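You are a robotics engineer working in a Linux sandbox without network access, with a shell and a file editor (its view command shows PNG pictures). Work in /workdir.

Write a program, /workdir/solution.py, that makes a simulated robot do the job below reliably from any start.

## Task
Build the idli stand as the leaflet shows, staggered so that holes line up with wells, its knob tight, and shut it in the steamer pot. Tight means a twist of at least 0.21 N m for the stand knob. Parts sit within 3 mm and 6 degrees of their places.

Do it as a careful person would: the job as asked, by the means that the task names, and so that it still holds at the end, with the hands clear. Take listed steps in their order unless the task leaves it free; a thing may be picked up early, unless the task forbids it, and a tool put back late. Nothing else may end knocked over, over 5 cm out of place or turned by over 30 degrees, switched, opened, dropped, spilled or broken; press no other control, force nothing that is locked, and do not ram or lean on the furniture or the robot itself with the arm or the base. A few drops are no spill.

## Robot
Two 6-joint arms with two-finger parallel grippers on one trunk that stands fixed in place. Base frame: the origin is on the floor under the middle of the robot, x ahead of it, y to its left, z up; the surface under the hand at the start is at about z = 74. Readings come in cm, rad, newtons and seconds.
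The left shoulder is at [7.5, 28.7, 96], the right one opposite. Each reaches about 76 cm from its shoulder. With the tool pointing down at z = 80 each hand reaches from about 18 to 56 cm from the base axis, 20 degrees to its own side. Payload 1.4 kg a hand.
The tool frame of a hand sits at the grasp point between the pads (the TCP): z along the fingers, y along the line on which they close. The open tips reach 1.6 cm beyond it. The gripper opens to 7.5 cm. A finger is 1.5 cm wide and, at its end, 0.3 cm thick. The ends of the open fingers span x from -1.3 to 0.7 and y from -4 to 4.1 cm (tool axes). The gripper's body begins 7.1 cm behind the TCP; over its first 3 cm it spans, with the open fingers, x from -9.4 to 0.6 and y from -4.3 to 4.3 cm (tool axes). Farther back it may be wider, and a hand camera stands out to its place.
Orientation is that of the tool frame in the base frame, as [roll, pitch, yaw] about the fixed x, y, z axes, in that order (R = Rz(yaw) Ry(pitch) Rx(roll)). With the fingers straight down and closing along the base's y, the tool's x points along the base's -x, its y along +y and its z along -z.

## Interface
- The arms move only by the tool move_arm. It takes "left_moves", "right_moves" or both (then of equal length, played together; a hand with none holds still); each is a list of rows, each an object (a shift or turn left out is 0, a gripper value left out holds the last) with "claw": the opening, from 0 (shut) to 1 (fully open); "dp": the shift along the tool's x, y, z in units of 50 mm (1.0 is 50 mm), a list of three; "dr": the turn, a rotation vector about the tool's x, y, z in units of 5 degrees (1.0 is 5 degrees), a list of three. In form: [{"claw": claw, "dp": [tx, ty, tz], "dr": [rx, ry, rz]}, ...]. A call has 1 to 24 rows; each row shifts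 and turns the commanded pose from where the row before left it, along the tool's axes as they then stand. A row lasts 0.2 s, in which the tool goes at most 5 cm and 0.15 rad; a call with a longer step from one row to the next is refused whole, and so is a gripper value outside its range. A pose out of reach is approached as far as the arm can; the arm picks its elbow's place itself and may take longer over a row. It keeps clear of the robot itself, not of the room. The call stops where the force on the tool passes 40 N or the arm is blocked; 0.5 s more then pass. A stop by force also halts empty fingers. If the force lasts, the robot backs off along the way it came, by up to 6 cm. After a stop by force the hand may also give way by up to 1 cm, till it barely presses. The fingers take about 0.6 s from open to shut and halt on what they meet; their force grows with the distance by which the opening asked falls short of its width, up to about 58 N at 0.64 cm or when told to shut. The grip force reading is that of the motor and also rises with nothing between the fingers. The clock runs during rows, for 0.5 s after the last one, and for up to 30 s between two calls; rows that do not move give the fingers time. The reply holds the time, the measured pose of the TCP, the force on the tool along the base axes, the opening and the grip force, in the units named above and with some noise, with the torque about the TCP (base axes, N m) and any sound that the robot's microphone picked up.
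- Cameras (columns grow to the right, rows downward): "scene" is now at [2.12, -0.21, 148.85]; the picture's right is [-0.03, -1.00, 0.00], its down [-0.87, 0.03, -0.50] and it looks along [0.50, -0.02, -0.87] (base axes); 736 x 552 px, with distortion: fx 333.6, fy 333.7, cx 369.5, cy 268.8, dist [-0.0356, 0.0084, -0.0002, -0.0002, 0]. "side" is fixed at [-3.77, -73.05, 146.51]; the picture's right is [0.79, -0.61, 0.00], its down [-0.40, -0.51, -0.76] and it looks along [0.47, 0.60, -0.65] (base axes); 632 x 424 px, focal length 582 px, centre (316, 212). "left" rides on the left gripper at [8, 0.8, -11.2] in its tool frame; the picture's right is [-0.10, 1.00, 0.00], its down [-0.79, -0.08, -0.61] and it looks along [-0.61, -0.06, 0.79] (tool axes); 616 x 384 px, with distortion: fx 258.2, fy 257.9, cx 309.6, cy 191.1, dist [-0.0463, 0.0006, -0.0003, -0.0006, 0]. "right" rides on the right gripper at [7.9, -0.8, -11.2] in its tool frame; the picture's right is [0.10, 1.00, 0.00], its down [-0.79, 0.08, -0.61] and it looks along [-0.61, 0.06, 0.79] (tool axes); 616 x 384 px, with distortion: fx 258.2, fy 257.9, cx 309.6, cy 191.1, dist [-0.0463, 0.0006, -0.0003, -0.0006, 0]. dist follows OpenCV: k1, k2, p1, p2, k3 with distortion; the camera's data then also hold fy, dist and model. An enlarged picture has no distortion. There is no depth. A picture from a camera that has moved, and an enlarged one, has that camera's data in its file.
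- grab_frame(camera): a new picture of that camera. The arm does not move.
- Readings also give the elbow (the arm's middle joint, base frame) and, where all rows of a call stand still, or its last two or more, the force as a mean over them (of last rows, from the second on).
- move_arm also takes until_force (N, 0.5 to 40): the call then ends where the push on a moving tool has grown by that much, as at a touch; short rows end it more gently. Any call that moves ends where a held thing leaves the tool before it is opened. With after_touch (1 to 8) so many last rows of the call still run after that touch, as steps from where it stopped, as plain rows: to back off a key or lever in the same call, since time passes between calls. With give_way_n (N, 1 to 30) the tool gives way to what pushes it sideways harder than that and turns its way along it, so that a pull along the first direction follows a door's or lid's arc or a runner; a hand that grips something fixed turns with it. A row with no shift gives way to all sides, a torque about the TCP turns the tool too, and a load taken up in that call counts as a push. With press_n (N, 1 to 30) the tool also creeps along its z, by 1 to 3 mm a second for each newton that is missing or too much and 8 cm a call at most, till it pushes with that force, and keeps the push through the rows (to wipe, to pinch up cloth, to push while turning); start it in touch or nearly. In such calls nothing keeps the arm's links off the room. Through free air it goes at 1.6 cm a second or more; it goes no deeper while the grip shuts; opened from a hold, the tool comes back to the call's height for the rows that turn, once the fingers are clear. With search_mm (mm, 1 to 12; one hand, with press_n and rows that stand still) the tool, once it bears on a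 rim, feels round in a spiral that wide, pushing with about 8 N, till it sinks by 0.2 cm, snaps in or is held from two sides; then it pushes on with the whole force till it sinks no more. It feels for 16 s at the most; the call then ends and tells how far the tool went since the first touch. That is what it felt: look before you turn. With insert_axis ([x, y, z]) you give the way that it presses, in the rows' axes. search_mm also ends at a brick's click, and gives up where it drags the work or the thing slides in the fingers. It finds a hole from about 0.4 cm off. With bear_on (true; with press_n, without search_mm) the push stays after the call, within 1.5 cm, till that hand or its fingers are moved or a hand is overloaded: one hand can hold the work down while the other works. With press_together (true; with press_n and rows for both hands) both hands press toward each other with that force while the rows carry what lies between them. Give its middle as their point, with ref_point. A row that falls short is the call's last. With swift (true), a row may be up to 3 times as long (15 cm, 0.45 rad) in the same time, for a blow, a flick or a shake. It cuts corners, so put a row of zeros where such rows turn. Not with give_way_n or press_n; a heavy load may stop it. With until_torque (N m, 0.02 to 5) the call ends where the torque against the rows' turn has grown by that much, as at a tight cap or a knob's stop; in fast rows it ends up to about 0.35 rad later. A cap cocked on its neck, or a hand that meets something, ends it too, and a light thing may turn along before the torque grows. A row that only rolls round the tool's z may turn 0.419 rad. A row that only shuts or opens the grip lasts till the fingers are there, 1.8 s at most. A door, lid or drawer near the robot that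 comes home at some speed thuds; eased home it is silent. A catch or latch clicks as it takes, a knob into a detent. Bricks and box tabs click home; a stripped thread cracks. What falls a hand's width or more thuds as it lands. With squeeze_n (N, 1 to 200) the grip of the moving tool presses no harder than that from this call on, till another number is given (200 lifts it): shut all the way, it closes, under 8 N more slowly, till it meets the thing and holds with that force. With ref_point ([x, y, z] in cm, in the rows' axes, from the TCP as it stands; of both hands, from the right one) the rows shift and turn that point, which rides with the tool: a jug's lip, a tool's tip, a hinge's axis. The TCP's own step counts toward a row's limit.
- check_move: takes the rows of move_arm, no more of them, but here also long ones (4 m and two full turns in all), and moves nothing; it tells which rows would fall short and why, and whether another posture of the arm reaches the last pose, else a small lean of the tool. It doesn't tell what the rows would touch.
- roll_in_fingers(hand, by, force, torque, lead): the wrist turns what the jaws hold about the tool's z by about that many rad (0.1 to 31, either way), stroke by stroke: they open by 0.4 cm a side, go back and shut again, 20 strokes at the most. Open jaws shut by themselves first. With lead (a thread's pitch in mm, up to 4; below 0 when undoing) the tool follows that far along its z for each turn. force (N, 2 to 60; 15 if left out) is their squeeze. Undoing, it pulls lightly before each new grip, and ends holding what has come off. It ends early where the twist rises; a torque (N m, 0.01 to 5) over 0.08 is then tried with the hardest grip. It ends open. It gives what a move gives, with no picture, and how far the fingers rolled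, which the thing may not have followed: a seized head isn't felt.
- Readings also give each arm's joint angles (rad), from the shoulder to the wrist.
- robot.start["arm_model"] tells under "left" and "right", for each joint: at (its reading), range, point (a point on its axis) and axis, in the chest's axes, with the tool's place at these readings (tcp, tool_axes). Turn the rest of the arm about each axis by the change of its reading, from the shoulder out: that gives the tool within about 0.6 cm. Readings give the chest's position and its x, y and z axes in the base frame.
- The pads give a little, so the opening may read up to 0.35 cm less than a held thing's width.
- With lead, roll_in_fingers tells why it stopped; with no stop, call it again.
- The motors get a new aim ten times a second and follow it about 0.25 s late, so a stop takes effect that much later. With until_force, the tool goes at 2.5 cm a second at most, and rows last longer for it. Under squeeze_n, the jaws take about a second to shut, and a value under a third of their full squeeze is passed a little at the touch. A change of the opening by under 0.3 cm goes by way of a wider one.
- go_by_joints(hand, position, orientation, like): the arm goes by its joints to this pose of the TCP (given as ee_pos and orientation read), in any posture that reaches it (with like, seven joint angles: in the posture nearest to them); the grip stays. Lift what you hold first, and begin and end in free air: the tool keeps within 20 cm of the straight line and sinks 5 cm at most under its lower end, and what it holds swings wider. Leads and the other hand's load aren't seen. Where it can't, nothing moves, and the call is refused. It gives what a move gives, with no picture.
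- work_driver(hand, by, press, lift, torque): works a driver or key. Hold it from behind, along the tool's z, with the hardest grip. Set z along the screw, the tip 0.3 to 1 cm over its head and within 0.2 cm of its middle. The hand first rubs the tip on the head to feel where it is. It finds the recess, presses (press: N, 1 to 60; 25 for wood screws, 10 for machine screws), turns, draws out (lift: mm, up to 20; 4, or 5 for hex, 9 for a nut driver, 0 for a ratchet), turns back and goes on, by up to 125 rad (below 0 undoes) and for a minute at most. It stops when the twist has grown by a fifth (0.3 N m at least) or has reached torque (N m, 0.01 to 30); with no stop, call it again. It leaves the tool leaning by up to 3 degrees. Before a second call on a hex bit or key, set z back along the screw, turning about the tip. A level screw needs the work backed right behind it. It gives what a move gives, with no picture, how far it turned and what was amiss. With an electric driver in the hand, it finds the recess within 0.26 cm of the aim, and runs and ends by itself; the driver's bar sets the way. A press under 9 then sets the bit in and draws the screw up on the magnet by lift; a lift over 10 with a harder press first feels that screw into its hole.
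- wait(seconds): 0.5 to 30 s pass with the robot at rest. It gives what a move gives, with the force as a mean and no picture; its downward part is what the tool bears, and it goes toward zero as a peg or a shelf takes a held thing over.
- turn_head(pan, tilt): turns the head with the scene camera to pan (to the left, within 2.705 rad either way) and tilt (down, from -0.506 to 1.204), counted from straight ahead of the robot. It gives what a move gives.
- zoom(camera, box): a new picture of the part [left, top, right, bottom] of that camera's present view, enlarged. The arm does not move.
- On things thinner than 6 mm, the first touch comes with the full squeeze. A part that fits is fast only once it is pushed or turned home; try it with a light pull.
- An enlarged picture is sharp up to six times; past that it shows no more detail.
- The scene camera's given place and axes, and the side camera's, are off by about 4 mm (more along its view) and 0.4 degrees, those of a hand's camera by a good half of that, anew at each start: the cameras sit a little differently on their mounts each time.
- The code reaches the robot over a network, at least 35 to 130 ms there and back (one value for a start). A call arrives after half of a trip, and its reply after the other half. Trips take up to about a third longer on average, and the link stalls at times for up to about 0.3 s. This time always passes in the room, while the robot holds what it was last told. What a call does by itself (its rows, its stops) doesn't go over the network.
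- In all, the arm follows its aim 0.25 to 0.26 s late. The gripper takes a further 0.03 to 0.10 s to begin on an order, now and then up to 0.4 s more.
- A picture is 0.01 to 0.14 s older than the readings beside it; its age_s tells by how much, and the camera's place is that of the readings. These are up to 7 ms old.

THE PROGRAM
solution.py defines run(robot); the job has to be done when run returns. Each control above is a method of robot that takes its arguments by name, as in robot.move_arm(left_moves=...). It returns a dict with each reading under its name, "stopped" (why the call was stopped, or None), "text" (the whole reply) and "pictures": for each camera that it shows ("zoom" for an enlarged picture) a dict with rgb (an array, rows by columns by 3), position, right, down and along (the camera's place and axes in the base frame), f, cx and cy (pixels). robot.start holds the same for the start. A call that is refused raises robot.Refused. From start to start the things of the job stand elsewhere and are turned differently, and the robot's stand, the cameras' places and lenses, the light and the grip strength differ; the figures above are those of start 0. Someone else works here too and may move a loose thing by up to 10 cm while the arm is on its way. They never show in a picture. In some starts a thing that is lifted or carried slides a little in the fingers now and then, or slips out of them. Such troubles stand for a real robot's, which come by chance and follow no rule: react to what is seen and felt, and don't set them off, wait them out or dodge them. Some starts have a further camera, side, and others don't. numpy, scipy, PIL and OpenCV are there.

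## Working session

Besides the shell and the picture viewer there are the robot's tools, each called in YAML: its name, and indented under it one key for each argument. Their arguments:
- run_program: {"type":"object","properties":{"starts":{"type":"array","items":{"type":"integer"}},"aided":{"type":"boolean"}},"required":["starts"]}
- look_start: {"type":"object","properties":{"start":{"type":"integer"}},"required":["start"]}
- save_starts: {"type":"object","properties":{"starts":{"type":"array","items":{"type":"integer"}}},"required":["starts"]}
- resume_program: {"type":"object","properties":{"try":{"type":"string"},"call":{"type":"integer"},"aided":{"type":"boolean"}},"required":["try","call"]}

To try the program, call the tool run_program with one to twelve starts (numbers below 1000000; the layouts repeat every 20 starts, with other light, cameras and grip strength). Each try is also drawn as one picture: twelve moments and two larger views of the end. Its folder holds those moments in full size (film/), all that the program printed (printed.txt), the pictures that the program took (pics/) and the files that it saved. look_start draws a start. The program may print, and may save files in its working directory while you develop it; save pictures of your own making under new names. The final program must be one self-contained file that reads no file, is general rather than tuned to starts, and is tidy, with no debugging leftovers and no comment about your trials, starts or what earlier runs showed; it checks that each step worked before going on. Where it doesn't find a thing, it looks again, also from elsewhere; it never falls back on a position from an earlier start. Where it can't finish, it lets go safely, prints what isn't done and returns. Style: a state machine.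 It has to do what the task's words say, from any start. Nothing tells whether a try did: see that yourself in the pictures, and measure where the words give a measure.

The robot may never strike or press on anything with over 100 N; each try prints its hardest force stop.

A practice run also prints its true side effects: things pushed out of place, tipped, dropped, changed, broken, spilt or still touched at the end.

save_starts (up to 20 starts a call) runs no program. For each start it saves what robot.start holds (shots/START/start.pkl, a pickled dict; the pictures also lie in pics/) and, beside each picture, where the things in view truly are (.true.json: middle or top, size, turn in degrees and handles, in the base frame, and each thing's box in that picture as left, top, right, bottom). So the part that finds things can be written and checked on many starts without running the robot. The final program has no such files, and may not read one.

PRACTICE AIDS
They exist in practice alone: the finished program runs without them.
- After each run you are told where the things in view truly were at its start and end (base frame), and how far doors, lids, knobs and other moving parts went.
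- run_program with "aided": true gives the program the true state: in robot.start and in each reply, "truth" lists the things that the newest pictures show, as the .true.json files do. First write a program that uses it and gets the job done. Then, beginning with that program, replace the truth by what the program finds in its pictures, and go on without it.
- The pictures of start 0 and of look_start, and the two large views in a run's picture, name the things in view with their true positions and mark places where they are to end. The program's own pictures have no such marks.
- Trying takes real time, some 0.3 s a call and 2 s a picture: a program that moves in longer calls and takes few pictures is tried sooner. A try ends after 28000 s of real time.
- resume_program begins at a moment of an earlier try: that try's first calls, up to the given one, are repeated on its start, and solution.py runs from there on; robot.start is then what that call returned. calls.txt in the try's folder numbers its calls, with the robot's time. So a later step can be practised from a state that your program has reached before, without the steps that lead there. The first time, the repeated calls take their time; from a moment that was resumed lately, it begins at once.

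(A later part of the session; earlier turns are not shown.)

```bash
cd /workdir && cat src/f_scene*
```

```text
# ---------------------------------------------------------------- the scene

def spacer_at(view, guess, sigma):
    """A spacer near a guess, known by a ring that is brighter than its bore and than the ground, or None."""
    pose, share = SPACER.outline.fit(view, guess, sigma, 0.5)
    contrast = sum(view.darkness(pose.p + 1.97 * UP, radius, 0.58) for radius in (0.2, 1.1))
    return Thing(SPACER, pose) if share > 0.48 and share + contrast > 1.12 else None


def lying_spacer_at(view, guess, sigma):
    """A spacer on its side near a guess, known by its outline and the bright stripe along it, or None.

    The outline may catch on the shadow, so the stripe tells where its axis lies.
    """
    pose, share = LYING_SPACER.outline.fit(view, guess, sigma, 1.6)
    eye = pose.local(view.pose.p)
    slant, offsets = np.arctan2(eye[1], eye[2]), np.linspace(-1.1, 1.1, 23)

    def across(places):
        return np.mean([view.grey(pose.apply([x, 0, 0] + np.outer(offsets, rot_x(-slant)[:, 1]))) for x in places], 0)

    greys, beyond = across(np.linspace(-0.7, 0.7, 7)), across([-1.4, 1.4])
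    peak = 4 + np.argmax(greys[4:-4])
    ground = max(greys[max(peak - 7, 0):peak].min(), greys[peak:peak + 8].min(), beyond[peak])
    shift = offsets[peak] + 0.78 * np.sin(slant / 2)
    found = share > 0.38 and greys[peak] > max(160, 1.45 * ground)
    return Thing(LYING_SPACER, pose.shifted(shift * pose.R[:, 1])) if found else None


def knob_likeness(view, guess, sigma):
    """How much a thing near a guess has the knob's outline, dark rim and colourless gloss; and its pose."""
    pose, share = KNOB.outline.fit(view, guess, sigma, 0.5)
    _, pixels, normals = KNOB.outline.in_picture(view, pose)
    outward = normals * np.sign(((pixels - pixels.mean(0)) * normals).sum(1))[:, None] * view.scale(pose.p)
    rim, ground = (view.sample((pixels + step * outward)[None])[0].mean(1) + 1 for step in (-0.25, 0.3))
    top = view.sample(view.project(np.vstack([pose.p + ring(r, 3.1) for r in (0.3, 0.6, 0.9)]))[None])[0] + 1
    rim, gloss = np.median(rim), np.percentile(top.mean(1), 90)
    dark, glossy = 1 - rim / max(gloss, np.percentile(ground, 80)), 1 - rim / gloss
    return share + dark + glossy / 2 - np.ptp(top.mean(0)) / top.mean() - max(rim - 75, 0) / 100, pose


class Scene:
    """What the head's camera finds on the table while the arms are out of its way.

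    Before the camera has been levelled, heights are left loose.
    """

    def __init__(self, head, back=None):
        self.back, self.eye = back or 75.0, head.lens.pose.p
        self.sigma = deviations(0.4, 0.015, 0.002) if back else deviations(1.0, 1.0, 0.02)
        self.pot = self.lid = self.stand = self.top_plate = self.top_knob = self.knob = None
        self.plates, self.spacers, self.handles = [], [], []
        self.tiers, self.top_spacer = 0, False
        self.gather(head, [(np.array([41, y, TABLE + 1]), radius)
                           for y, radius in [(0, 100), (-38, 25), (-4, 25), (30, 25)]])
        self.overviews = self.chart.views[:1]

    def gather(self, camera, balls):
        """Adds what is still missing from a camera's pictures of some balls, each a middle and a radius."""
        self.camera, self.views = camera, []
        self.chart = Chart([camera.look(*ball) for ball in balls])
        if not self.pot:
            self.find_pot()
        self.find_plates()
        if not self.stand:
            self.find_stand()
        if not self.lid:
            self.find_lid()
        self.find_spacers(spacer_at, self.small_leads([0.77, 0.39], 1.9, 0, 0.5, 8))
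        if not (self.knob or self.top_knob):
            self.find_knob()
        self.find_spacers(lying_spacer_at, self.small_leads([0.8, 0.95, 1.1], 0.9, 0.76, 0.28, 16))

    def close(self, point, radius):
        """An enlarged picture of a ball about a point; one that is at hand will do."""
        for view in self.views:
            if view.border(view.project(point)) > radius * view.scale(point):
                return view
        self.views.append(self.camera.look(point, radius))
        return self.views[-1]

    def candidates(self, radii, heights, least, most):
        """The middles of level rings that show at any of the heights, the clearest first.

        Those that are hidden by a thing that has been found, or stand where it does, are passed
        over; only a plate may be in the pot.
        """
        shrink, apart = (1, 2) if min(radii) < 1 else (2, 2 + max(radii) / 3)
        peaks = [(score, foot + height * UP) for height in heights
                 for score, foot in self.chart.peaks(self.chart.rings(radii, height, shrink), height, least, apart)
                 if PLATFORM_FRONT < foot[0] < self.back and abs(foot[1]) < 70]

        def in_the_open(middle):
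            others = [thing for thing in self.things if middle[2] < TABLE + 12 or thing.kind not in (POT, POT_HANDLE)]
            return not Room(others, self.back).hides(middle + 0.1 * UP, self.chart.eye) and all(
                flat(middle - thing.p) > (1.8 if thing.kind is STAND else max(thing.kind.radius - 2, 1.5))
                for thing in others)

        middles = [middle for _, middle in sorted(peaks, key=lambda peak: -peak[0])[:80]]
        return itertools.islice(filter(in_the_open, middles), most)

    def find_pot(self):
        for middle in self.candidates([8.72, 9.07], [15.44], 0.3, 3):
            view = self.close(middle, 12.5)
            pose, share = POT.outline.fit(view, Pose(middle - 15.44 * UP), self.sigma, 0.6)
            cover = self.lid_at(Pose(middle + (LID_SEAT - 15.44) * UP))
            if cover or share > 0.45:
                self.pot, self.lid = Thing(POT, pose), cover or self.lid
                self.find_handles()
                return

    def find_handles(self):
        """Looks for the dark bar of the nearer handle; where none shows, one is assumed all round."""
        view = self.close(self.pot.p + POT_RIM * UP, 11.5)
        angles = bearing(view.pose.p - self.pot.p) + np.arange(-90, 90, 3) * DEG
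        bar = np.array([[0, y, 0] for y in np.linspace(-1.5, 1.5, 7)])

        def contrast(angle):
            on, inside, outside = (view.grey(Pose(self.pot.p + 12.9 * UP, rot_z(angle)).apply(bar + [radius, 0, 0]))
                                   for radius in (11.5, 10.3, 12.7))
            return np.mean(1 - (on + 5) / (np.minimum(inside, outside) + 5))

        best = max(angles, key=contrast)
        turns = [0, np.pi] if contrast(best) > 0.25 else np.arange(12) * np.pi / 6
        self.handles = [Thing(POT_HANDLE, Pose(self.pot.p + 9.8 * heading(best + turn + side)))
                        for turn in turns for side in (-0.2, 0.2)]

    def lid_at(self, guess, sigma=deviations(0.4, 0.3, 0.04)):
        """The lid near a guess, or None. Its rim is like the pot's, so its dark knob has to show as well."""
        view = self.close(guess.apply(3 * UP), 11)
        pose, share = LID.outline.fit(view, guess, np.maximum(self.sigma, sigma), 0.8)
        found = (share > 0.5 and view.darkness(pose.apply(7.0 * UP), 1.0, 3.0) > 0.33
                 and LID.handle.fit(view, pose, deviations(0.2, 0.1, 0.002), 0.4)[1] > 0.45)
        return Thing(LID, pose) if found else None

    def find_lid(self):
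        for middle in self.candidates([9.05], [0.9], 0.35, 4):
            self.lid = self.lid_at(Pose(middle - 0.9 * UP))
            if self.lid:
                return

    def plate_at(self, guess, least=0.55):
        pose, share = PLATE.outline.fit(self.close(guess.p, 8.5), guess, deviations(1, 1, 0.03, 0.1), 0.6)
        return Thing(PLATE, pose) if share > least else None

    def find_plates(self):
        heights = np.r_[TRAY_FLOOR + WELL_DEPTH, plate_height(np.arange(TIERS) + 1)] + 0.1
        for middle in self.candidates([7.55], heights, 0.5, 8):
            self.plates += filter(None, [self.plate_at(Pose(middle - 0.1 * UP), 0.42)])

    def leaning_rims(self, rim, places, most):
        """The likeliest poses of an arc that leans, by an angle at most, on something near any of the places."""
        leads, known = [], [thing.p for thing in self.plates + self.stack]
        for place in places:
            view = max(self.chart.views[1:], key=lambda view: view.border(view.project(place)))
            outline = Outline(0.25, [rim], turns=leaning(rim[0], most, self.eye - place))
            leads.append(outline.fit(view, Pose(place), deviations(5, 0.8, 0.15), 4.8))
        for pose, _ in sorted(leads, key=lambda lead: -lead[1])[:20]:
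            sight = (pose.p - self.eye) / np.linalg.norm(pose.p - self.eye)
            if pose.lean < most and all(np.linalg.norm(np.cross(sight, pose.p - point)) > 1.0 for point in known):
                known.append(pose.p)
                yield pose

    def find_fallen(self):
        """Looks for the lid askew on the pot, and for a missing lid or plate that leans on something."""
        table = [np.array([x, y, TABLE]) for x in np.arange(23, self.back - 3, 8) for y in range(-60, 45, 8)]
        aloft = [place + (POT_RIM - 2.5) * UP for place in table if not self.pot or flat(place - self.pot.p) < 10]
        for places, most in ((aloft, 25 * DEG), (table, 70 * DEG)):
            if not self.lid:
                leads = self.leaning_rims((9.05, 0.8, 0, 0, 130), places, most)
                self.lid = next(filter(None, (self.lid_at(lead, deviations(1, 1, 0.1)) for lead in leads)), None)
        if self.covered and not self.pot:
            self.pot = Thing(POT, Pose(np.r_[self.lid.p[:2], TABLE]))
            self.find_handles()
        if not self.covered and len(self.plates) + self.tiers < TIERS:
            leads = self.leaning_rims((7.6, 0.1, 0, 0, 180), table, 70 * DEG)
            self.plates += itertools.islice(filter(None, map(self.plate_at, leads)), 1)

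    def find_stand(self):
        """Finds the stand by its foot or by its top plate, and what else is on its rod."""
        for middle in self.candidates([5.41], [0.33], 0.6, 2):
            pose, share = STAND.outline.fit(self.close(middle + 7 * UP, 10), Pose(middle - 0.33 * UP), self.sigma, 0.6)
            if share > 0.6:
                self.stand = Thing(STAND, pose)
                break
        level = [plate for plate in self.plates if plate.pose.lean < 12 * DEG]
        highest = max(level, key=lambda plate: plate.p[2], default=None)
        if not self.stand and highest and highest.p[2] > TABLE + plate_height(1) - 1:
            self.plates.remove(highest)
            floor = TABLE + POT_FLOOR * bool(self.pot and flat(highest.p - self.pot.p) < 3)
            self.tiers = int(np.clip(round((highest.p[2] - floor - plate_height(0)) / TIER), 1, TIERS))
            sight = highest.p - self.chart.eye
            middle = highest.p + sight * (floor + plate_height(self.tiers) - highest.p[2]) / sight[2]
            self.top_plate, self.stand = highest, Thing(STAND, Pose([middle[0], middle[1], floor]))
        if not self.stand:
            return
        seat = self.stand.p + (COLLAR_TOP + self.tiers * TIER) * UP
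        view = self.close(seat + 2 * UP, 4)
        if self.tiers < TIERS:
            sleeve, bare = (outline.fit(view, Pose(seat), deviations(0.05, 0.03, 0.002), 0.1)[1]
                            for outline in (THREADED_SPACER, BARE_SEAT))
            self.top_spacer = sleeve > bare
        else:
            likeness, pose = knob_likeness(view, Pose(seat + THREAD_LENGTH / 2 * UP), deviations(0.05, 0.4, 0.002))
            self.top_knob = Thing(KNOB, pose) if likeness > 1.15 else None

    def small_leads(self, radii, height, origin, least, most):
        """For each place where a small part may be, a close view, a guess of its pose and the guess's deviations."""
        for middle in self.candidates(radii, [height], least, most):
            guess = Pose(np.r_[middle[:2], TABLE + TRAY_FLOOR / 2 + origin])
            yield self.close(middle, 3.5), guess, deviations(0.5, 0.02, 0.002, 0.1)

    def vacant(self, pose):
        return all(flat(pose.p - thing.p) > (2.4 if thing.kind is STAND else 1.3) for thing in self.things)

    def find_spacers(self, test, leads):
        found = (spacer for spacer in itertools.starmap(test, leads) if spacer and self.vacant(spacer.pose))
        for spacer in itertools.islice(found, max(TIERS - self.tiers - self.top_spacer - len(self.spacers), 0)):
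            self.spacers.append(spacer)

    def find_knob(self):
        best = 1.38
        for likeness, pose in itertools.starmap(knob_likeness, self.small_leads([1.45], 2.9, 0, 0.33, 10)):
            if likeness > best and self.vacant(pose):
                best, self.knob = likeness, Thing(KNOB, pose)
            if best > 1.65:
                return

    @property
    def things(self):
        single = [self.pot, self.lid, self.stand, self.top_plate, self.top_knob, self.knob]
        return [thing for thing in single if thing] + self.plates + self.spacers + self.handles

    @property
    def covered(self):
        return bool(self.lid and self.lid.p[2] > TABLE + POT_RIM - 3.5)

    @property
    def potted(self):
        return bool(self.stand and self.pot and flat(self.stand.p - self.pot.p) < 3)

    @property
    def small_parts(self):
        return self.spacers + ([self.knob] if self.knob else [])

    @property
    def lacks_small_parts(self):
        return len(self.spacers) + self.tiers + self.top_spacer < TIERS or not (self.knob or self.top_knob)

    @property
    def free_plates(self):
        """The loose plates that lie under no other."""
        def under(plate, other):
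            between = (plate.p + other.p) / 2
            return flat(plate.p - other.p) < 2 * PLATE_RADIUS and other.pose.local(between)[2] < plate.pose.local(between)[2]

        others = [thing for thing in self.things if thing.kind is PLATE]
        return [plate for plate in self.plates if not any(under(plate, other) for other in others)]

    @property
    def stack(self):
        """The stand and what is on it."""
        return [thing for thing in (self.stand, self.top_plate, self.top_knob) if thing]

    @property
    def built_stand(self):
        return Thing(BUILT_STAND, Pose(self.stand.p + KNOB_SEAT * UP, rot_z(self.top_plate.pose.yaw)))

    def room(self, without=(), added=()):
        return Room([thing for thing in self.things if thing not in without] + list(added), self.back)

    def levelling(self):
        """The correction of the head's pose that lays the plates, the stand and the pot level at their heights."""
        marks = [(plate, TABLE + TRAY_FLOOR + WELL_DEPTH, 0.06, 0.3 * DEG) for plate in self.plates]
        marks += [(self.stand, TABLE, 0.12, 1.0), (self.pot, TABLE, 0.08, 1.0)]

        def correction(x):
            return Pose(self.eye + x[2] * UP, from_rotvec([x[0], x[1], 0])) @ Pose(-self.eye)

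        def misfit(x):
            poses = [correction(x) @ thing.pose for thing, _, _, _ in marks]
            return np.concatenate([x[:2] / (0.5 * DEG)] + [
                np.r_[(pose.p[2] - height) / noise, pose.R[:2, 2] / wobble]
                for pose, (_, height, noise, wobble) in zip(poses, marks)])

        return correction(least_squares(misfit, np.zeros(3), loss="soft_l1").x)

    def handy_spots(self, thing, others, arms, sliding=False):
        """Where on the bare table a thing would be out of the way, in sight and in reach, the best first.

        For sliding, the straight way there has to be bare as well.
        """
        kind, small = thing.kind, thing.kind.small
        footprint = kind.hull[kind.hull[:, 2].argmin()]
        seeds = [one.p + ring(one.kind.radius + 2.5, 0, 36) for one in (self.stand, self.lid, thing) if one]
        bare = np.any([Chart([view]).bare_table(seeds) for view in self.overviews], axis=0)
        places = Chart.CORNER + (2 * np.moveaxis(np.indices(bare.shape), 0, -1) + 0.5) * Chart.CELL
        if not small:
            bare |= flat(places - thing.p[:2]) < kind.radius + 2
        _, flaws, stats, _ = cv2.connectedComponentsWithStats((~bare).astype(np.uint8))
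        bare |= stats[flaws, cv2.CC_STAT_AREA] * (2 * Chart.CELL) ** 2 < (2 if small else 10)
        bare &= (places[..., 0] < self.back) & (places[..., 0] > PLATFORM_FRONT)
        space = cv2.distanceTransform(bare.astype(np.uint8), cv2.DIST_L2, 5)[::5, ::5] * 2 * Chart.CELL
        roomy = space > flat(footprint) + (1.5 if small else 0.2)
        spots, space = np.c_[places[::5, ::5][roomy], np.full(roomy.sum(), TABLE - footprint[2])], space[roomy]

        def spread(kind):
            return PLATE_RADIUS if kind is STAND else kind.radius

        moved = flat(spots - thing.p)
        reaches = np.array([flat(spots - arm.base) for arm in arms])
        beyond = (reaches.max(0) if kind is STAND else reaches.min(0)) - (43 if kind is BUILT_STAND else 48 if small else 52)
        cost = (0.1 * moved + np.maximum(28 - spots[:, 0], 0) + 0.5 * np.maximum(beyond, 0)
                + np.maximum(flat(footprint) + 2.5 - space, 0))
        for other in others:
            gap = flat(spots - other.p) - spread(kind) - spread(other.kind)
            wish = 5.0 if small or other.kind.small else 2.5
            cost += np.where(gap < 1.0, np.inf, 2 * np.maximum(wish - gap, 0))
        if small and self.stand:
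            tower = Room([Thing(PLATE, Pose(self.stand.p + ROD_TOP * UP))], self.back)
            cost += [10 * tower.hides(spot, self.eye) for spot in spots]
        if sliding and np.isfinite(cost).any():
            free = cKDTree(spots[np.isfinite(cost)])
            for share in (0.25, 0.5, 0.75):
                cost[free.query(thing.p + share * (spots - thing.p))[0] > 0.9] = np.inf
        cost[moved < (10 if kind is LID and self.lacks_small_parts else 3)] = np.inf
        return [spots[k] for k in np.argsort(cost)[:30:4] if cost[k] < np.inf]
```

```bash
cd /workdir && sed -n 1,380p src/g_job.py
```

```text
# ---------------------------------------------------------------- the job

PRESS = 24.0  # N on the knob, so that the stand's foot holds on the table
FREE_TWIST, TIGHT_TWIST, MOST_TWIST = 0.22, 0.37, 0.47  # N m as read, of which the joints' friction takes about 0.11
MOST_SETBACKS, MOST_PICKS = 7, 40
AIMS = np.array([[-0.06, 0, 0], [-0.35, 0, 0], [0.25, 0, 0], [-0.1, 0.25, 0], [-0.1, -0.25, 0]])  # beside the rod
NEAR_RIM = {STAND: Outline(0.08, [(5.41, 0.33, 0, 0, 70), (5.51, 0, 0, 0, 70)]),
            PLATE: Outline(0.08, [(7.554, 0.1, 0.09, 0, 60)]),
            POT: Outline(0.1, [(8.895, 15.44, 0.174, 0, 60), (8.895, 15.44, -0.174, 0, 60)])}


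class Job:
    """The state machine. Each state is a method that does one step and returns the next state.

    begin -> calibrate -> look -> decide -> pick -> a delivery -> look ...
    The deliveries are thread, restagger, draw_near, put_in_pot, cover and set_aside. With the knob on
    the rod, decide leads to reach_knob -> screw ... -> tighten; with nothing to take, to search; with
    the pot shut, to finish.
    A Trouble in any state leads to recover, and from there to look or to give_up.
    """

    def __init__(self, robot):
        self.robot, self.head = robot, Head(robot)
        self.arms = [Arm(robot, side) for side in ("left", "right")]
        self.uncalibrated = list(self.arms)
        self.scene = self.back = None
        self.plan = self.delivery = self.taken = self.stagger = self.stroke = None
        self.tight = self.potted = self.lid_moved = self.searched = False
        self.setbacks = self.picks = self.drawings = self.pressings = self.centrings = self.seatings = 0
        self.turns, self.lead = 0.0, np.array([0.12, 0.0, 0.0])
        self.misses, self.dice = [], np.random.default_rng(0)

    # Getting ready.

    def begin(self):
        """Clears the head's view, levels its camera and finds how far back the work surface is free."""
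        for arm in self.arms:
            self.park(arm)
        self.robot.turn_head(pan=-0.05 + (0, 0.2, -0.2)[self.setbacks % 3], tilt=1.05)
        self.head, self.uncalibrated = Head(self.robot), list(self.arms)
        self.head.look()
        scene = Scene(self.head)
        if len(scene.plates) < 3 or not scene.stand or not scene.pot:
            raise Trouble("the plates, the stand and the pot are not all to be seen")
        self.head.correct(scene.levelling())
        self.back = max([plate.p[0] + 9 for plate in scene.plates] + [scene.pot.p[0] + 12])
        self.scene = Scene(self.head, self.back)
        return self.calibrate

    def calibrate(self):
        """Finds an arm's errors from where its camera sees the plates' holes in several postures."""
        arm, sightings = self.uncalibrated[0], []
        marks = np.vstack([plate.pose.apply(HOLES) for plate in self.scene.plates])
        for pose, middle in calibration_views(arm, self.scene):
            self.travel(arm, pose)
            view = arm.look(middle, 12)
            pivot = Pose(view.pose.p)
            moved, used = fit_spots(view, view.dark_spots(middle), pivot, pivot.local(marks),
                                    deviations(2, 2, 0.1, 0.1), 0.22 * view.focal[0], np.arange(-4, 5) * 2.5 * DEG)
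            if used.sum() >= 18:
                sightings.append((arm.reading, pivot @ moved.inverse() @ view.pose))
                arm.calibrate(sightings)
        self.park(arm)
        if len(sightings) < 4 or (arm.calibrate(sightings) < 4).sum() < 4:
            raise Trouble(f"the {arm.side} hand's camera doesn't agree with the head's")
        self.uncalibrated.remove(arm)
        return self.calibrate if self.uncalibrated else self.look

    # Finding out what is next.

    def look(self):
        for arm in self.arms:
            self.park(arm)
        before, self.scene = self.scene, Scene(self.head, self.back)
        # The table's first picture is kept, since a load hides some of it and the stack is mirrored in it.
        self.scene.overviews = before.overviews[:1] + self.scene.overviews
        if not self.carrier:
            self.scene.find_fallen()
        return self.decide

    def decide(self):
        scene = self.scene
        if self.carrier:
            return self.delivery if self.setbacks < 3 else self.set_aside
        if scene.covered and self.potted and scene.lid.pose.lean < (1.1 + 0.45 * self.seatings) * DEG:
            return self.finish
        if scene.top_knob and not self.tight:
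            far = flat(scene.stand.p - self.nearest_arm(scene.stand).base) > 47.5 and self.drawings < 2
            return self.pick if far and self.prepare(*self.drawing()) else self.reach_knob
        if scene.lacks_small_parts and not self.tight and not self.searched:
            return self.pick if scene.lid and not self.lid_moved and self.prepare(*self.clearing(scene.lid)) else self.search
        if any(self.prepare(*errand) for errand in self.errands()):
            return self.pick
        tried, self.misses = self.misses, []
        return self.decide if len(tried) > 1 else self.search

    def prepare(self, things, goal, delivery):
        self.plan, self.delivery = self.choose_grasp(things, goal), delivery
        return bool(self.plan)

    def errands(self):
        """What to take next, where to and how; after that, what would make way for it."""
        scene = self.scene
        if scene.covered:
            yield ([scene.lid], self.lid_goal(), self.cover) if self.potted else self.clearing(scene.lid)
        elif not scene.stand or not scene.pot:
            return
        elif self.tight and scene.top_plate:
            off_centre = flat(scene.stand.p - scene.pot.p)
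            self.potted = off_centre < np.interp(self.centrings, (2, 4, 6, 7), (0.14, 0.2, 0.3, 1.2))
            if not self.potted:
                yield [scene.built_stand], self.pot_goal(), self.put_in_pot
                if scene.top_knob and not scene.potted and self.drawings < 4:
                    yield self.drawing()
            elif scene.lid:
                yield [scene.lid], self.lid_goal(), self.cover
                yield self.clearing(scene.lid)
        elif self.stagger_error() > 3 * DEG:
            yield [scene.top_plate], self.stagger_goal(), self.restagger
        else:
            self.stagger = None
            yield from (self.clearing(part) for part in scene.spacers if part.kind is LYING_SPACER)
            yield from self.plate_errands() if scene.top_spacer else self.small_errands()

    def plate_errands(self):
        """A plate that leans on something or crowds the stand goes first."""
        scene, goal = self.scene, self.rod_goal(PLATE)
        yield from (self.clearing(part) for part in scene.small_parts if self.shaded(part, scene.tiers + 1))
        close = [plate for plate in scene.plates if flat(plate.p - scene.stand.p) < 2 * PLATE_RADIUS + 0.5]
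        yield [plate for plate in scene.free_plates if plate.pose.lean > 7 * DEG], goal, self.thread
        if len(close) < 2:
            yield [plate for plate in scene.free_plates if plate in close or not close], goal, self.thread
        if scene.plates:
            yield self.clearing(scene.stand)
        yield scene.free_plates, goal, self.thread

    def small_errands(self):
        """A spacer that the plates would hide or crowd goes first."""
        scene = self.scene
        kind = SPACER if scene.tiers < TIERS else KNOB
        goal, wanted = self.rod_goal(kind), scene.spacers if kind is SPACER else scene.small_parts
        parts = [part for part in wanted if part.kind is kind and not (
            scene.lid and flat(part.p - scene.lid.p) < LID.radius + kind.radius + 0.3)]
        yield [part for part in parts if self.shaded(part, TIERS, 1.0)], goal, self.thread
        yield parts, goal, self.thread
        yield from (self.clearing(part) for part in parts)
        if any(flat(part.p - scene.stand.p) < 22 for part in wanted):
            yield self.clearing(scene.stand)
        if scene.lid and not self.lid_moved:
            yield self.clearing(scene.lid)

    def clearing(self, thing):
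        return [thing], self.aside_goal(thing), self.set_aside

    def drawing(self):
        return [self.scene.top_knob], self.near_goal(), self.draw_near

    def stagger_error(self):
        """How far the plate last put on is turned from its place; 0 where the stand has been moved since."""
        if not self.stagger:
            return 0.0
        top = self.scene.top_plate
        if not top or np.linalg.norm(top.p - self.stagger.p) > 1.5:
            return 0.0
        return abs(wrap(top.pose.yaw - self.stagger.yaw, PLATE_PERIOD))

    def shaded(self, part, tiers, awkward=3.0):
        """Whether a small part would be out of sight or hard to take with so many plates on the stand."""
        if flat(part.p - self.scene.stand.p) > 24:
            return False
        room = self.scene.room([part], [Thing(PLATE, Pose(self.scene.stand.p + plate_height(tiers) * UP))])
        return any(room.hides(point, self.scene.eye) for point in part.p + ring(1.2, 1.0, 4)) or not any(
            cost < awkward for cost, _, _ in grasps(part, self.arms, room))

    def search(self):
        """Looks over the table with the hands' cameras for what the head doesn't see."""
        scene, known, self.searched = self.scene, len(self.scene.things), True
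        for arm in self.arms[::-1]:
            for pose in lookouts(arm, scene.room()):
                self.travel(arm, pose)
                ahead = np.r_[(pose.p + 10 * (pose.R[:, 2] - pose.R[:, 0]))[:2], TABLE]
                scene.gather(arm, [(ahead, 100)] + [(ahead + side * pose.R[:, 1], 13) for side in (-13, 13)])
                if len(scene.things) > known:
                    self.park(arm)
                    return self.decide
            self.park(arm)
        self.setbacks += 2
        raise Trouble("the next part can't be found or reached")

    # Where things go.

    def nearest_arm(self, thing):
        return min(self.arms, key=lambda arm: flat(thing.p - arm.base))

    def rim_marks(self, thing):
        return thing.pose.apply(NEAR_RIM[thing.kind].seen_from(thing.pose.local(self.scene.eye))[0][::4])

    def rod_goal(self, kind):
        scene = self.scene
        if not scene.stand:
            return Goal(scene.room(), [], 0)
        room, rod_top = scene.room([scene.stand]), scene.stand.p[2] + ROD_TOP
        seat = scene.stand.p + (COLLAR_TOP + scene.tiers * TIER) * UP
        if kind is SPACER:
            return Goal(room, [seat], rod_top + 2.2 - seat[2], rod_top=rod_top)
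        if kind is KNOB:
            return Goal(room, [seat + THREAD_LENGTH * UP], rod_top + 1.6 - seat[2], twist=-60 * DEG)
        crowded = any(flat(thing.p - seat) < PLATE_RADIUS + thing.kind.radius + 0.5
                      for thing in scene.things if thing not in scene.stack + scene.small_parts + scene.plates)
        seat = seat + SPACER_HEIGHT * UP
        over = np.r_[seat[:2], rod_top + WELL_DEPTH + 2.2]
        yaws = scene.top_plate and scene.top_plate.pose.yaw + STAGGER + PLATE_PERIOD * np.arange(3)
        marks = np.vstack([over + ring(5.5, 0, 16), self.rim_marks(scene.top_plate or scene.stand)])
        return Goal(room, [] if crowded else [seat], over[2] - seat[2], yaws, rod_top, marks=marks, eye=scene.eye)

    def stagger_goal(self):
        top = self.scene.top_plate
        yaw = top.pose.yaw + wrap(self.stagger.yaw - top.pose.yaw, PLATE_PERIOD)
        return Goal(self.scene.room(self.scene.stack), [top.p], 0.5, [yaw])

    def near_goal(self):
        """Places to which the stand can slide, handy for the arm that serves the pot."""
        scene = self.scene
        others = [thing for thing in scene.things if thing not in scene.stack]
        spots = scene.handy_spots(scene.built_stand, others, [self.nearest_arm(scene.pot or scene.stand)], sliding=True)
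        return Goal(scene.room(scene.stack), [np.r_[spot[:2], scene.top_knob.p[2]] for spot in spots], HOVER)

    def pot_goal(self):
        pot = self.scene.pot
        if not pot:
            return Goal(self.scene.room(), [], 0)
        point, rise = pot.p + (POT_FLOOR + KNOB_SEAT) * UP, POT_RIM - POT_FLOOR + 2.2
        marks = np.vstack([point + ring(5.5, z - HUB_HEIGHT) for z in (0, rise)] + [self.rim_marks(pot)])
        return Goal(self.scene.room(self.scene.stack), [point], rise, marks=marks, eye=self.scene.eye)

    def lid_goal(self):
        pot = self.scene.pot
        if not pot:
            return Goal(self.scene.room(), [], 0)
        point, rise = pot.p + LID_SEAT * UP, 6.0
        marks = np.vstack([point + ring(9.0, rise, 16), self.rim_marks(pot)])
        return Goal(self.scene.room([self.scene.lid] + self.scene.stack), [point], rise, marks=marks, eye=self.scene.eye)

    def aside_goal(self, thing, or_back=False):
        """Bare places on the table, the handiest first; a plate only goes back to where it lay."""
        scene, kind = self.scene, thing.kind
        own = scene.stack if kind in (STAND, BUILT_STAND) else [thing]
        others = [other for other in scene.things if other not in own]
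        arms = [self.nearest_arm(scene.stand)] if kind.small and scene.stand else self.arms
        spots = [] if kind is PLATE else scene.handy_spots(thing, others, arms)
        vacant = all(flat(other.p - thing.p) > other.kind.radius + kind.radius - 1.5 for other in others)
        if or_back and (vacant or self.setbacks > MOST_SETBACKS):
            spots.append(thing.p)
        return Goal(scene.room(own), spots, HOVER)

    # Taking things.

    def choose_grasp(self, things, goal):
        """The thing, arm, grasp and way there that suit both the taking and the goal best, or None."""
        scene, options, placings = self.scene, [], {}
        for thing in things if goal.points else []:
            own = scene.stack if thing.kind is BUILT_STAND or thing in scene.stack else [thing]
            rod_top = scene.stand.p[2] + ROD_TOP if thing is scene.top_plate else 0.0
            missed = [arm for arm, place in self.misses if flat(place - thing.p) < 1.5]
            arms = [arm for arm in self.arms if missed.count(arm) < 2]
            options += [(cost + self.dice.uniform(0, self.setbacks), thing, arm, grasp)
                        for cost, arm, grasp in grasps(thing, arms, scene.room(own), rod_top)]
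        ranked = []
        for cost, thing, arm, grasp in sorted(options, key=lambda option: option[0]):
            load = Thing(thing.kind, grasp.inverse() @ thing.pose)
            key = (arm, round(load.pose.R[0, 2], 2)) if goal.yaws is None else len(ranked)
            if key not in placings:
                placings[key] = goal.best(arm, load)[0]
            ranked.append((cost + placings[key], thing, arm, grasp, load))
        for cost, thing, arm, grasp, load in sorted(ranked, key=lambda option: option[0])[:20]:
            if cost < np.inf:
                hover, over = hovering(thing, grasp), goal.best(arm, load)[1]
                path = scene.room().route(arm, arm.goal, hover, hand_balls(thing.kind.opening))
                onward = flat(over.p - thing.p) < 1.5 or self.haul(arm, load, thing, hover, over @ load.pose.inverse())
                if path and onward and arm.allows(path + [grasp]):
                    return thing, arm, grasp, path
        return None

    def pick(self):
        thing, arm, grasp, path = self.plan
        kind = thing.kind
        self.picks += 1
        self.misses.append((arm, thing.p))
        arm.trim = np.zeros(6)
        arm.follow(path, kind.opening)
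        arm.settle(0.3, 1)
        seen = self.sight(arm, thing)
        grasp = grasp.shifted(seen.apply(kind.grip * UP) - thing.pose.apply(kind.grip * UP))
        arm.way_out = grasp.p[2] + HOVER + kind.radius * np.sin(seen.lean)
        if thing is self.scene.top_plate:
            arm.way_out = max(arm.way_out, self.scene.stand.p[2] + ROD_TOP + 2)
        arm.sink(grasp, (HOVER, 1.0, 0) if flat(seen.p - thing.p) > 0.8 else (1.0, 0), seen.R[:, 2])
        arm.settle(0.15, 2)
        self.close_on(arm, kind, kind.squeeze)
        self.misses.clear()
        if kind is LID:  # its dark knob looks smaller, and so farther down, than it is
            seen.p[2] = TABLE if seen.p[2] < TABLE + 0.15 and thing.pose.lean < 2 * DEG else seen.p[2] + 0.2
        arm.load, self.taken = Thing(kind, arm.pose.inverse() @ seen), Thing(kind, seen)
        arm.bear(kind.weight + (kind is STAND) * self.scene.tiers * PLATE.weight)
        self.lid_moved |= kind is LID
        uncovers = kind is LID and (self.scene.covered or self.delivery == self.set_aside)
        return self.look if uncovers else self.delivery

    def sight(self, arm, thing):
        """Where a hand's camera sees a thing that should be close before it; if need be it searches wider."""
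        kind = thing.kind
        sigma = deviations(0.5, 0.3, 0.01, 0.1) if kind is PLATE else deviations(0.3, 0.2, 0.002, 0.1)
        for least, doubt in ((0.4, 0.0), (0.55, 1.4)):
            view = arm.look(thing.pose.apply(kind.grip * UP), (9 if kind is PLATE else 3.3) + doubt)
            loose = np.sin(thing.pose.lean) * deviations(1, 1, 0.1) + doubt * deviations(0.6, 0.3, 0, 0)
            pose, share = kind.handle.fit(view, thing.pose, sigma + loose, 1.2 + doubt + np.sin(thing.pose.lean))
            if share > least:
                return Pose(pose.p, thing.pose.R) if kind is LYING_SPACER else pose  # the fingers will turn that one
        raise Trouble(f"the {kind.name} is not where it was")

    def close_on(self, arm, kind, squeeze):
        arm.grip(0, squeeze_n=squeeze)
        if not max(kind.width - 0.5, 0.15) < arm.opening < kind.width + 0.2:
            raise Trouble(f"the fingers have not closed on the {kind.name}")

    @property
    def carrier(self):
        return next((arm for arm in self.arms if arm.load), None)

    # Getting about.

    def withdraw(self, arm):
        """Lifts the hand clear, and its load out of the pot; an empty one leans as much more as its reach needs."""
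        rise, pot = (arm.way_out or 0.0) - arm.goal.p[2], self.scene and self.scene.pot
        if arm.load and pot and flat(arm.load_pose.p - pot.p) < POT.radius:
            rise = max(rise, pot.p[2] + POT_RIM + 2 - arm.load_pose.apply(arm.load.kind.hull)[:, 2].min())
        if rise > 0.2:
            raised = arm.goal.shifted(rise * UP)
            ends = (raised @ Pose(np.zeros(3), rot_y(-lean * DEG)) for lean in (0, 8, 16, 24))
            arm.slide(next((end for end in ends if arm.load or arm.margin(end) > 0.08), raised), 6 if arm.load else 12)
            if not arm.load and arm.lag[2] > 1.8:
                raise Trouble(f"something hangs on the {arm.side} hand")
        arm.way_out = None

    def haul(self, arm, load, taken, start, end):
        """A way for an arm with a load, which is no longer where it was taken, or None."""
        gone = [thing for thing in self.scene.things if thing.kind is not POT and flat(thing.p - taken.p) < 1]
        return self.scene.room(gone).route(arm, start, end, hand_balls(load.kind.width),
                                           load.pose.apply(load.kind.hull), 13)

    def route(self, arm, end, opening):
        if arm.load:
            return self.haul(arm, arm.load, self.taken, arm.goal, end)
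        room = self.scene.room() if self.scene else Room([], 75.0)
        return room.route(arm, arm.goal, end, hand_balls(opening or arm.opening))

    def travel(self, arm, *ends, opening=None):
        """Goes to the first of some poses to which there is a way."""
        self.withdraw(arm)
        path = next(filter(None, (self.route(arm, end, opening) for end in ends if arm.margin(end) > 0.05)), None)
        if not path:
            raise Trouble(f"there is no way for the {arm.side} arm")
        arm.trim = np.zeros(6)
        arm.follow(path, opening)

    def park(self, arm):
        """Takes an arm out of the head's view; a load stays upright and over the table."""
        if arm.parked:
            return
        side = np.sign(arm.base[1])
        if arm.load:
            tilt = stance(arm, arm.goal)[4]
            height = max(97, TABLE + 12 - (arm.load.pose.apply(arm.load.kind.hull) @ arm.goal.R[2]).min())
            self.travel(arm, *[pose_at(arm, reach, side * 40 * DEG, height, 0, tilt) for reach in (29, 34, 40, 46, 52)])
        else:
            self.travel(arm, Pose([20, side * 52, 100], hand_axes(side * 50 * DEG, 20 * DEG)))
        if arm.adrift and not arm.load:
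            arm.realign()
        arm.parked = True
```

```bash
cd /workdir && sed -n 380,730p src/g_job.py
```

```text
    def carry(self, arm, goal):
        """Brings the load over its goal; returns the pose in which it is to be let go, or None."""
        _, over, end = goal.best(arm, arm.load)
        if end and flat(arm.load_pose.p - end.p) > 1.5:
            self.travel(arm, arm.tip_for(over))
            arm.settle(0.3, 2)
        if end:
            arm.way_out = arm.tip_for(over).p[2]
        return end

    def bring(self, arm, pose, within=0.07, speed=6.0):
        arm.slide(arm.tip_for(pose), speed)
        arm.settle(within)

    def let_go(self, arm, opening):
        with contextlib.suppress(Trouble):
            arm.bear(0.0)
        arm.release(opening)
        self.withdraw(arm)

    # Watching a load.

    def track(self, arm, view):
        """Learns from a picture how the load sits in the fingers; tells whether it was seen."""
        kind = arm.load.kind
        outline = {LID: LID.outline, BUILT_STAND: PLATE.outline}.get(kind, kind.handle)
        offset = Pose(-HUB_HEIGHT * UP * (kind is BUILT_STAND))

        def fit(sigma):
            pose, share = outline.fit(view, arm.load_pose @ offset, sigma, 1.1)
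            return pose @ offset.inverse(), share

        firm = fit(deviations(0.25, 0.15, 0.01 if kind is BUILT_STAND else 0.004, 0.1))
        slid = fit(deviations(0.5, 0.5, 0.15, 0.1))
        pose, share = slid if slid[1] > firm[1] + 0.13 else firm
        if kind is LID:  # glare alters its apparent size, so the arm knows its height better than the picture
            sight = pose.p - view.pose.p
            pose = pose.shifted(sight * (arm.load_pose.p[2] - pose.p[2]) / sight[2])
        if share > 0.3:
            arm.load.pose = arm.pose.inverse() @ pose
        return share > 0.3

    def confirm(self, arm, view, thing):
        """Makes sure by its near rim, as far as the arm leaves it in sight, that a thing has not been moved."""
        in_sight = share_in_sight(arm, arm.pose, hand_balls(arm.opening), self.rim_marks(thing), self.scene.eye)
        pose, share = NEAR_RIM[thing.kind].fit(view, thing.pose, deviations(0.2, 0.01, 0.002), 0.4)
        if in_sight > 0.3 and (share < 0.5 * in_sight or flat(pose.p - thing.p) > 0.4):
            raise Trouble(f"the {'pot' if thing.kind is POT else 'stand'} is not where it was")

    def find_rod(self, arm):
        """The rod's tip, as the camera sees it that also watches the load over it.

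        A hand's camera tells its distance poorly, so that is averaged with where the head saw the stand.
        """
        scene, kind = self.scene, arm.load.kind
        known = scene.stand.p + ROD_TOP * UP
        if kind is PLATE:
            below = scene.top_plate or scene.stand
            view = self.head.look((arm.load_pose.p + below.p) / 2, 13)
            self.confirm(arm, view, below)
            self.track(arm, view)
            return known
        view = arm.look(known - 1.1 * UP, 2.4)
        stand, share = (ROD_IN_HUB if kind is KNOB else ROD).fit(view, scene.stand.pose, deviations(0.5, 0.5, 0.002), 1.0)
        if kind is KNOB:  # the hub is easier to find, but has play on the rod
            stand, share = ROD_TIP.fit(view, stand, deviations(0.1, 0.02, 0.002), 0.08)
        if share < 0.4:
            raise Trouble("the stand is not where it was")
        if not self.track(arm, arm.look(arm.load_pose.apply(kind.grip * UP), kind.grip + 1.2)):
            raise Trouble(f"the {kind.name} sits badly in the fingers")
        tip = stand.apply(ROD_TOP * UP)
        sight = (tip - view.pose.p) / np.linalg.norm(tip - view.pose.p)
        return tip + sight * ((known - tip) @ sight) / 2

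    def steer(self, arm, pose, within):
        """Brings the load to a pose over the pot, by what the head sees of both."""
        pot = self.scene.pot
        for _ in range(4):
            view = self.head.look((arm.load_pose.p + pot.p + POT_RIM * UP) / 2, 11 + 0.25 * (pose.p[2] - pot.p[2] - 14))
            if pose.p[2] > pot.p[2] + POT_RIM + 2:
                self.confirm(arm, view, pot)
            self.track(arm, view)
            foot = arm.load.kind.hull[:, 2].min() * UP
            if max(flat(arm.load_pose.apply(point) - pose.apply(point)) for point in (foot, 0 * UP)) < within:
                return
            self.bring(arm, pose, 0.6 * within, 4)

    # The deliveries.

    def thread(self):
        """Lowers a spacer, a plate or the knob onto the rod; where it catches on the tip, it tries beside."""
        arm = self.carrier
        kind, goal = arm.load.kind, self.rod_goal(arm.load.kind)
        end = self.carry(arm, goal)
        if not end:
            return self.set_aside
        self.stagger = Pose(goal.points[0], end.R) if kind is PLATE and self.scene.tiers else None
        ahead = rot_z(bearing(arm.goal.R[:, 1]) - np.pi / 2)
        for offset in AIMS:
            at_tip = self.line_up(arm, end.R, ahead @ offset)
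            if self.slip_on(arm, at_tip):
                break
            arm.bear(kind.weight)
            arm.slide(arm.goal.shifted((arm.way_out - arm.goal.p[2]) * UP), 6)
        else:
            raise Trouble(f"the {kind.name} doesn't go onto the rod")
        if kind is KNOB:
            arm.load, self.turns = None, 0.0
            arm.turn_about(at_tip.p, goal.twist)
        else:
            depth = self.scene.stand.p[2] + ROD_TOP - (goal.best(arm, arm.load)[2] or end).p[2]
            arm.slide(arm.tip_for(at_tip.shifted((0.1 - depth) * UP)), 5)
            if arm.lag[2] < -1.2 or flat(arm.lag) > 0.8:
                raise Trouble(f"the {kind.name} sticks on the rod")
        self.let_go(arm, kind.opening)
        self.setbacks = 0
        return self.look

    def line_up(self, arm, turn, offset):
        """Centres the load over the rod and returns its pose at the tip; the joints have play, so it looks anew."""
        for _ in range(4):
            at_tip = Pose(self.find_rod(arm) + offset, turn)
            if flat(arm.load_pose.p - at_tip.p) < 0.1:
                break
            tip = arm.tip_for(at_tip)
            arm.sink(tip, [arm.way_out - tip.p[2]])
        return at_tip

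    def slip_on(self, arm, at_tip):
        """Lowers the load over the rod's tip in steps too short to slide it off; tells whether it went on."""
        def went(depth):
            offset = arm.load_pose.p - at_tip.p
            return offset[2] < -depth and flat(offset) < 0.6

        arm.sink(arm.tip_for(at_tip), (1.2, 0.55, -0.8))
        if not went(0.35):
            return False
        if arm.load.kind is KNOB:
            arm.bear(-3.0)
            return went(0.72)
        arm.slide(arm.goal.shifted(-0.7 * UP), 4)
        return went(0.9)

    def restagger(self):
        arm = self.carrier
        error = wrap(self.stagger.yaw - arm.load_pose.yaw, PLATE_PERIOD)
        axis, arm.load = arm.load_pose.p, None
        arm.turn_about(axis, error, 4 * DEG)
        self.let_go(arm, PLATE.opening)
        return self.look

    def draw_near(self):
        """Slides the stand over the table by its knob, with a light push that keeps a loose knob on the rod."""
        arm = self.carrier
        end, knob = self.near_goal().best(arm, arm.load)[2], arm.load_pose
        self.drawings += 1
        tip, arm.load = arm.tip_for(Pose(np.r_[(end or knob).p[:2], knob.p[2]], (end or knob).R)), None
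        arm.bear(-2.0)
        arm.slide(tip, 3)
        self.let_go(arm, KNOB.opening)
        return self.look

    def put_in_pot(self):
        """Lowers the stand into the pot; the soft arm shifts as it lets go, so it aims off by the last miss."""
        arm = self.carrier
        end = self.carry(arm, self.pot_goal())
        if not end:
            return self.set_aside
        if arm.load_pose.p[2] > end.p[2] + POT_RIM:
            self.steer(arm, Pose(np.r_[end.p[:2], arm.load_pose.p[2]], end.R), 0.3)
            for height in (12, 6):
                self.bring(arm, end.shifted(height * UP), 0.2)
        else:
            end = Pose(end.p, rot_z(arm.load_pose.yaw))
        end = end.shifted(self.lead + 0.5 * UP)
        self.bring(arm, end, 0.1, 4)
        self.steer(arm, end, 0.08)
        arm.slide(arm.goal.shifted(-0.5 * UP), 1.5)
        self.centrings += 1
        arm.way_out = arm.goal.p[2] + HOVER + 1
        self.let_go(arm, BUILT_STAND.opening)
        self.setbacks = 0
        following = self.look()
        if self.scene.potted:
            self.lead[:2] += 0.8 * np.clip(self.scene.pot.p - self.scene.stand.p, -0.4, 0.4)[:2]
        return following

    def cover(self):
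        """Sets the lid on the pot; where it rests on the rim, it tries nearer and farther and keeps the deepest place."""
        arm = self.carrier
        end = self.carry(arm, self.lid_goal())
        if not end:
            return self.set_aside
        if arm.load_pose.p[2] < end.p[2] + 3:
            end = Pose(end.p, rot_z(arm.load_pose.yaw))
        self.bring(arm, end.shifted(4.5 * UP), 0.15)
        self.steer(arm, end.shifted(4.5 * UP), 0.3)
        self.bring(arm, end.shifted(1.5 * UP), 0.08, 4)
        self.steer(arm, end.shifted(1.5 * UP), 0.08)
        over, away, tries = arm.goal, heading(bearing(end.p - self.scene.eye)), []
        for offset in (0, -0.3, 0.3, -0.6, 0.6):
            tries.append((self.set_on_pot(arm, over.shifted(offset * away)), offset))
            if tries[-1][0] < 0.12:
                self.seatings += 1
                break
        else:
            self.set_on_pot(arm, over.shifted(min(tries)[1] * away))
        self.let_go(arm, LID.opening)
        self.setbacks = 0
        return self.look

    def set_on_pot(self, arm, over):
        """Lowers the lid from a pose over the pot under a light push; tells how far above its seat it stays."""
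        if arm.weight < 0:
            arm.bear(LID.weight)
            arm.slide(over, 4)
            arm.settle(0.08)
        arm.slide(over.shifted(-1.5 * UP), 2)
        arm.bear(-1.5)
        return -arm.lag[2]

    def set_aside(self):
        arm = self.carrier
        end = self.carry(arm, self.aside_goal(self.taken, or_back=True))
        if not end:
            raise Trouble(f"there is no place for the {arm.load.kind.name}")
        self.bring(arm, end.shifted(0.7 * UP), 0.15)
        arm.slide(arm.goal.shifted(-0.8 * UP), 2)
        self.let_go(arm, arm.load.kind.opening)
        return self.look

    # The knob.

    def reach_knob(self):
        """Chooses a stroke, brings the open hand down round the knob and grips it."""
        stroke = self.stroke = Stroke.best(self.arms, self.scene)
        if not stroke:
            raise Trouble("no hand can turn the knob")
        arm = stroke.arm
        self.travel(arm, stroke.grasp(0.5).shifted(HOVER * UP), opening=stroke.OPENING)
        arm.settle(0.3, 1)
        seen = self.sight(arm, stroke.plate)
        stroke.axis = (stroke.axis + seen.p) / 2
        stroke.plate.pose = Pose(stroke.axis, rot_z(seen.yaw))
        arm.way_out = arm.goal.p[2]
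        arm.slide(stroke.grasp(0.5), 5)
        self.take_knob()
        return self.screw

    def take_knob(self):
        """Swings the open hand back round the knob and grips; tells how far the top plate has turned since."""
        stroke = self.stroke
        arm, plate = stroke.arm, stroke.plate
        back = wrap(bearing(stroke.grasp().R[:, 1]) - bearing(arm.goal.R[:, 1]) - 2.5) + 2.5
        arm.turn_about(plate.p, back)
        seen = self.sight(arm, plate)
        if flat(seen.p - plate.p) > 1.1:
            raise Trouble("the stand is not where it was")
        turned, plate.pose = wrap(seen.yaw - plate.pose.yaw, PLATE_PERIOD), Pose(plate.p, rot_z(seen.yaw))
        stroke.axis = seen.p
        arm.goal = stroke.grasp()
        arm.settle(0.25, 2)
        self.close_on(arm, KNOB, KNOB.squeeze)
        return abs(turned)

    def screw(self):
        """Turns the knob down by one stroke that also draws the stand back; once seated, the stand turns with it."""
        stroke = self.stroke
        arm = stroke.arm
        arm.weight = -3.0
        arm.turn_about((stroke.axis + stroke.plate.p) / 2, -stroke.angle, until_torque=0.5)
        blocked = arm.stopped
        self.turns += stroke.angle / (2 * np.pi)
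        arm.release(stroke.OPENING)
        return self.tighten if self.take_knob() > 20 * DEG or blocked or self.turns > 7.5 else self.screw

    def tighten(self):
        """Presses the stand onto the table, so that it can't turn along, and twists the knob tight."""
        stroke = self.stroke
        arm, enough = stroke.arm, TIGHT_TWIST - 0.02 * min(self.pressings, 2)
        self.close_on(arm, KNOB, BUILT_STAND.squeeze)
        arm.bear(-min(PRESS + 3 * self.pressings, arm.most_press(arm.goal), 30))
        twists = np.zeros(0)
        for _ in range(int(min(stroke.angle, 100 * DEG) / (8 * DEG))):
            arm.turn_about(stroke.axis, -8 * DEG, 4 * DEG)
            twists = np.append(twists, arm.torque[2])
            if twists[-1] > MOST_TWIST or (twists > enough).sum() > 2 or flat(arm.lag) > 1.5:
                break
        self.tight = twists[-1] > MOST_TWIST or (twists > enough).sum() > 1
        arm.bear(0.0)
        arm.release(stroke.OPENING)
        if self.tight:
            self.withdraw(arm)
            self.setbacks = 0
            return self.look
        self.setbacks += 1
        if self.setbacks > MOST_SETBACKS:
            raise Trouble("the knob doesn't get tight")
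        self.take_knob()
        if twists.max() < FREE_TWIST:
            self.turns = min(self.turns, 6.0)
            return self.screw
        self.pressings += 1
        return self.tighten

    # Endings.

    def recover(self, trouble):
        """Frees the hands from where they are, keeping hold of a load, and looks again."""
        print(f"Looking again: {trouble}.")
        self.setbacks += 1
        for arm in self.arms:
            if not arm.load and not arm.parked:
                with contextlib.suppress(Trouble, self.robot.Refused):
                    self.let_go(arm, np.clip(arm.opening + 1.5, KNOB.opening, FULL_OPENING))
        if self.setbacks > MOST_SETBACKS:
            return self.give_up
        return self.begin if self.uncalibrated else self.look

    def give_up(self):
        with contextlib.suppress(Trouble, self.robot.Refused):
            if self.carrier:
                self.set_aside()
        for arm in self.arms:
            with contextlib.suppress(Trouble, self.robot.Refused):
                self.park(arm)
        steps = [("stacking the spacers and plates", self.tight or self.scene and self.scene.tiers == TIERS),
                 ("tightening the knob", self.tight), ("setting the stand in the pot", self.potted),
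                 ("shutting the pot", False), ("putting down what a hand holds", not self.carrier)]
        print("Not done: " + ", ".join(step for step, done in steps if not done) + ".")

    def finish(self):
        print("The stand is built, its knob is tight and it is shut in the pot.")


def run(robot):
    job = Job(robot)
    state = job.begin
    while state:
        try:
            state = job.give_up() if job.picks > MOST_PICKS else state()
        except (Trouble, robot.Refused) as trouble:
            state = job.recover(trouble)
```

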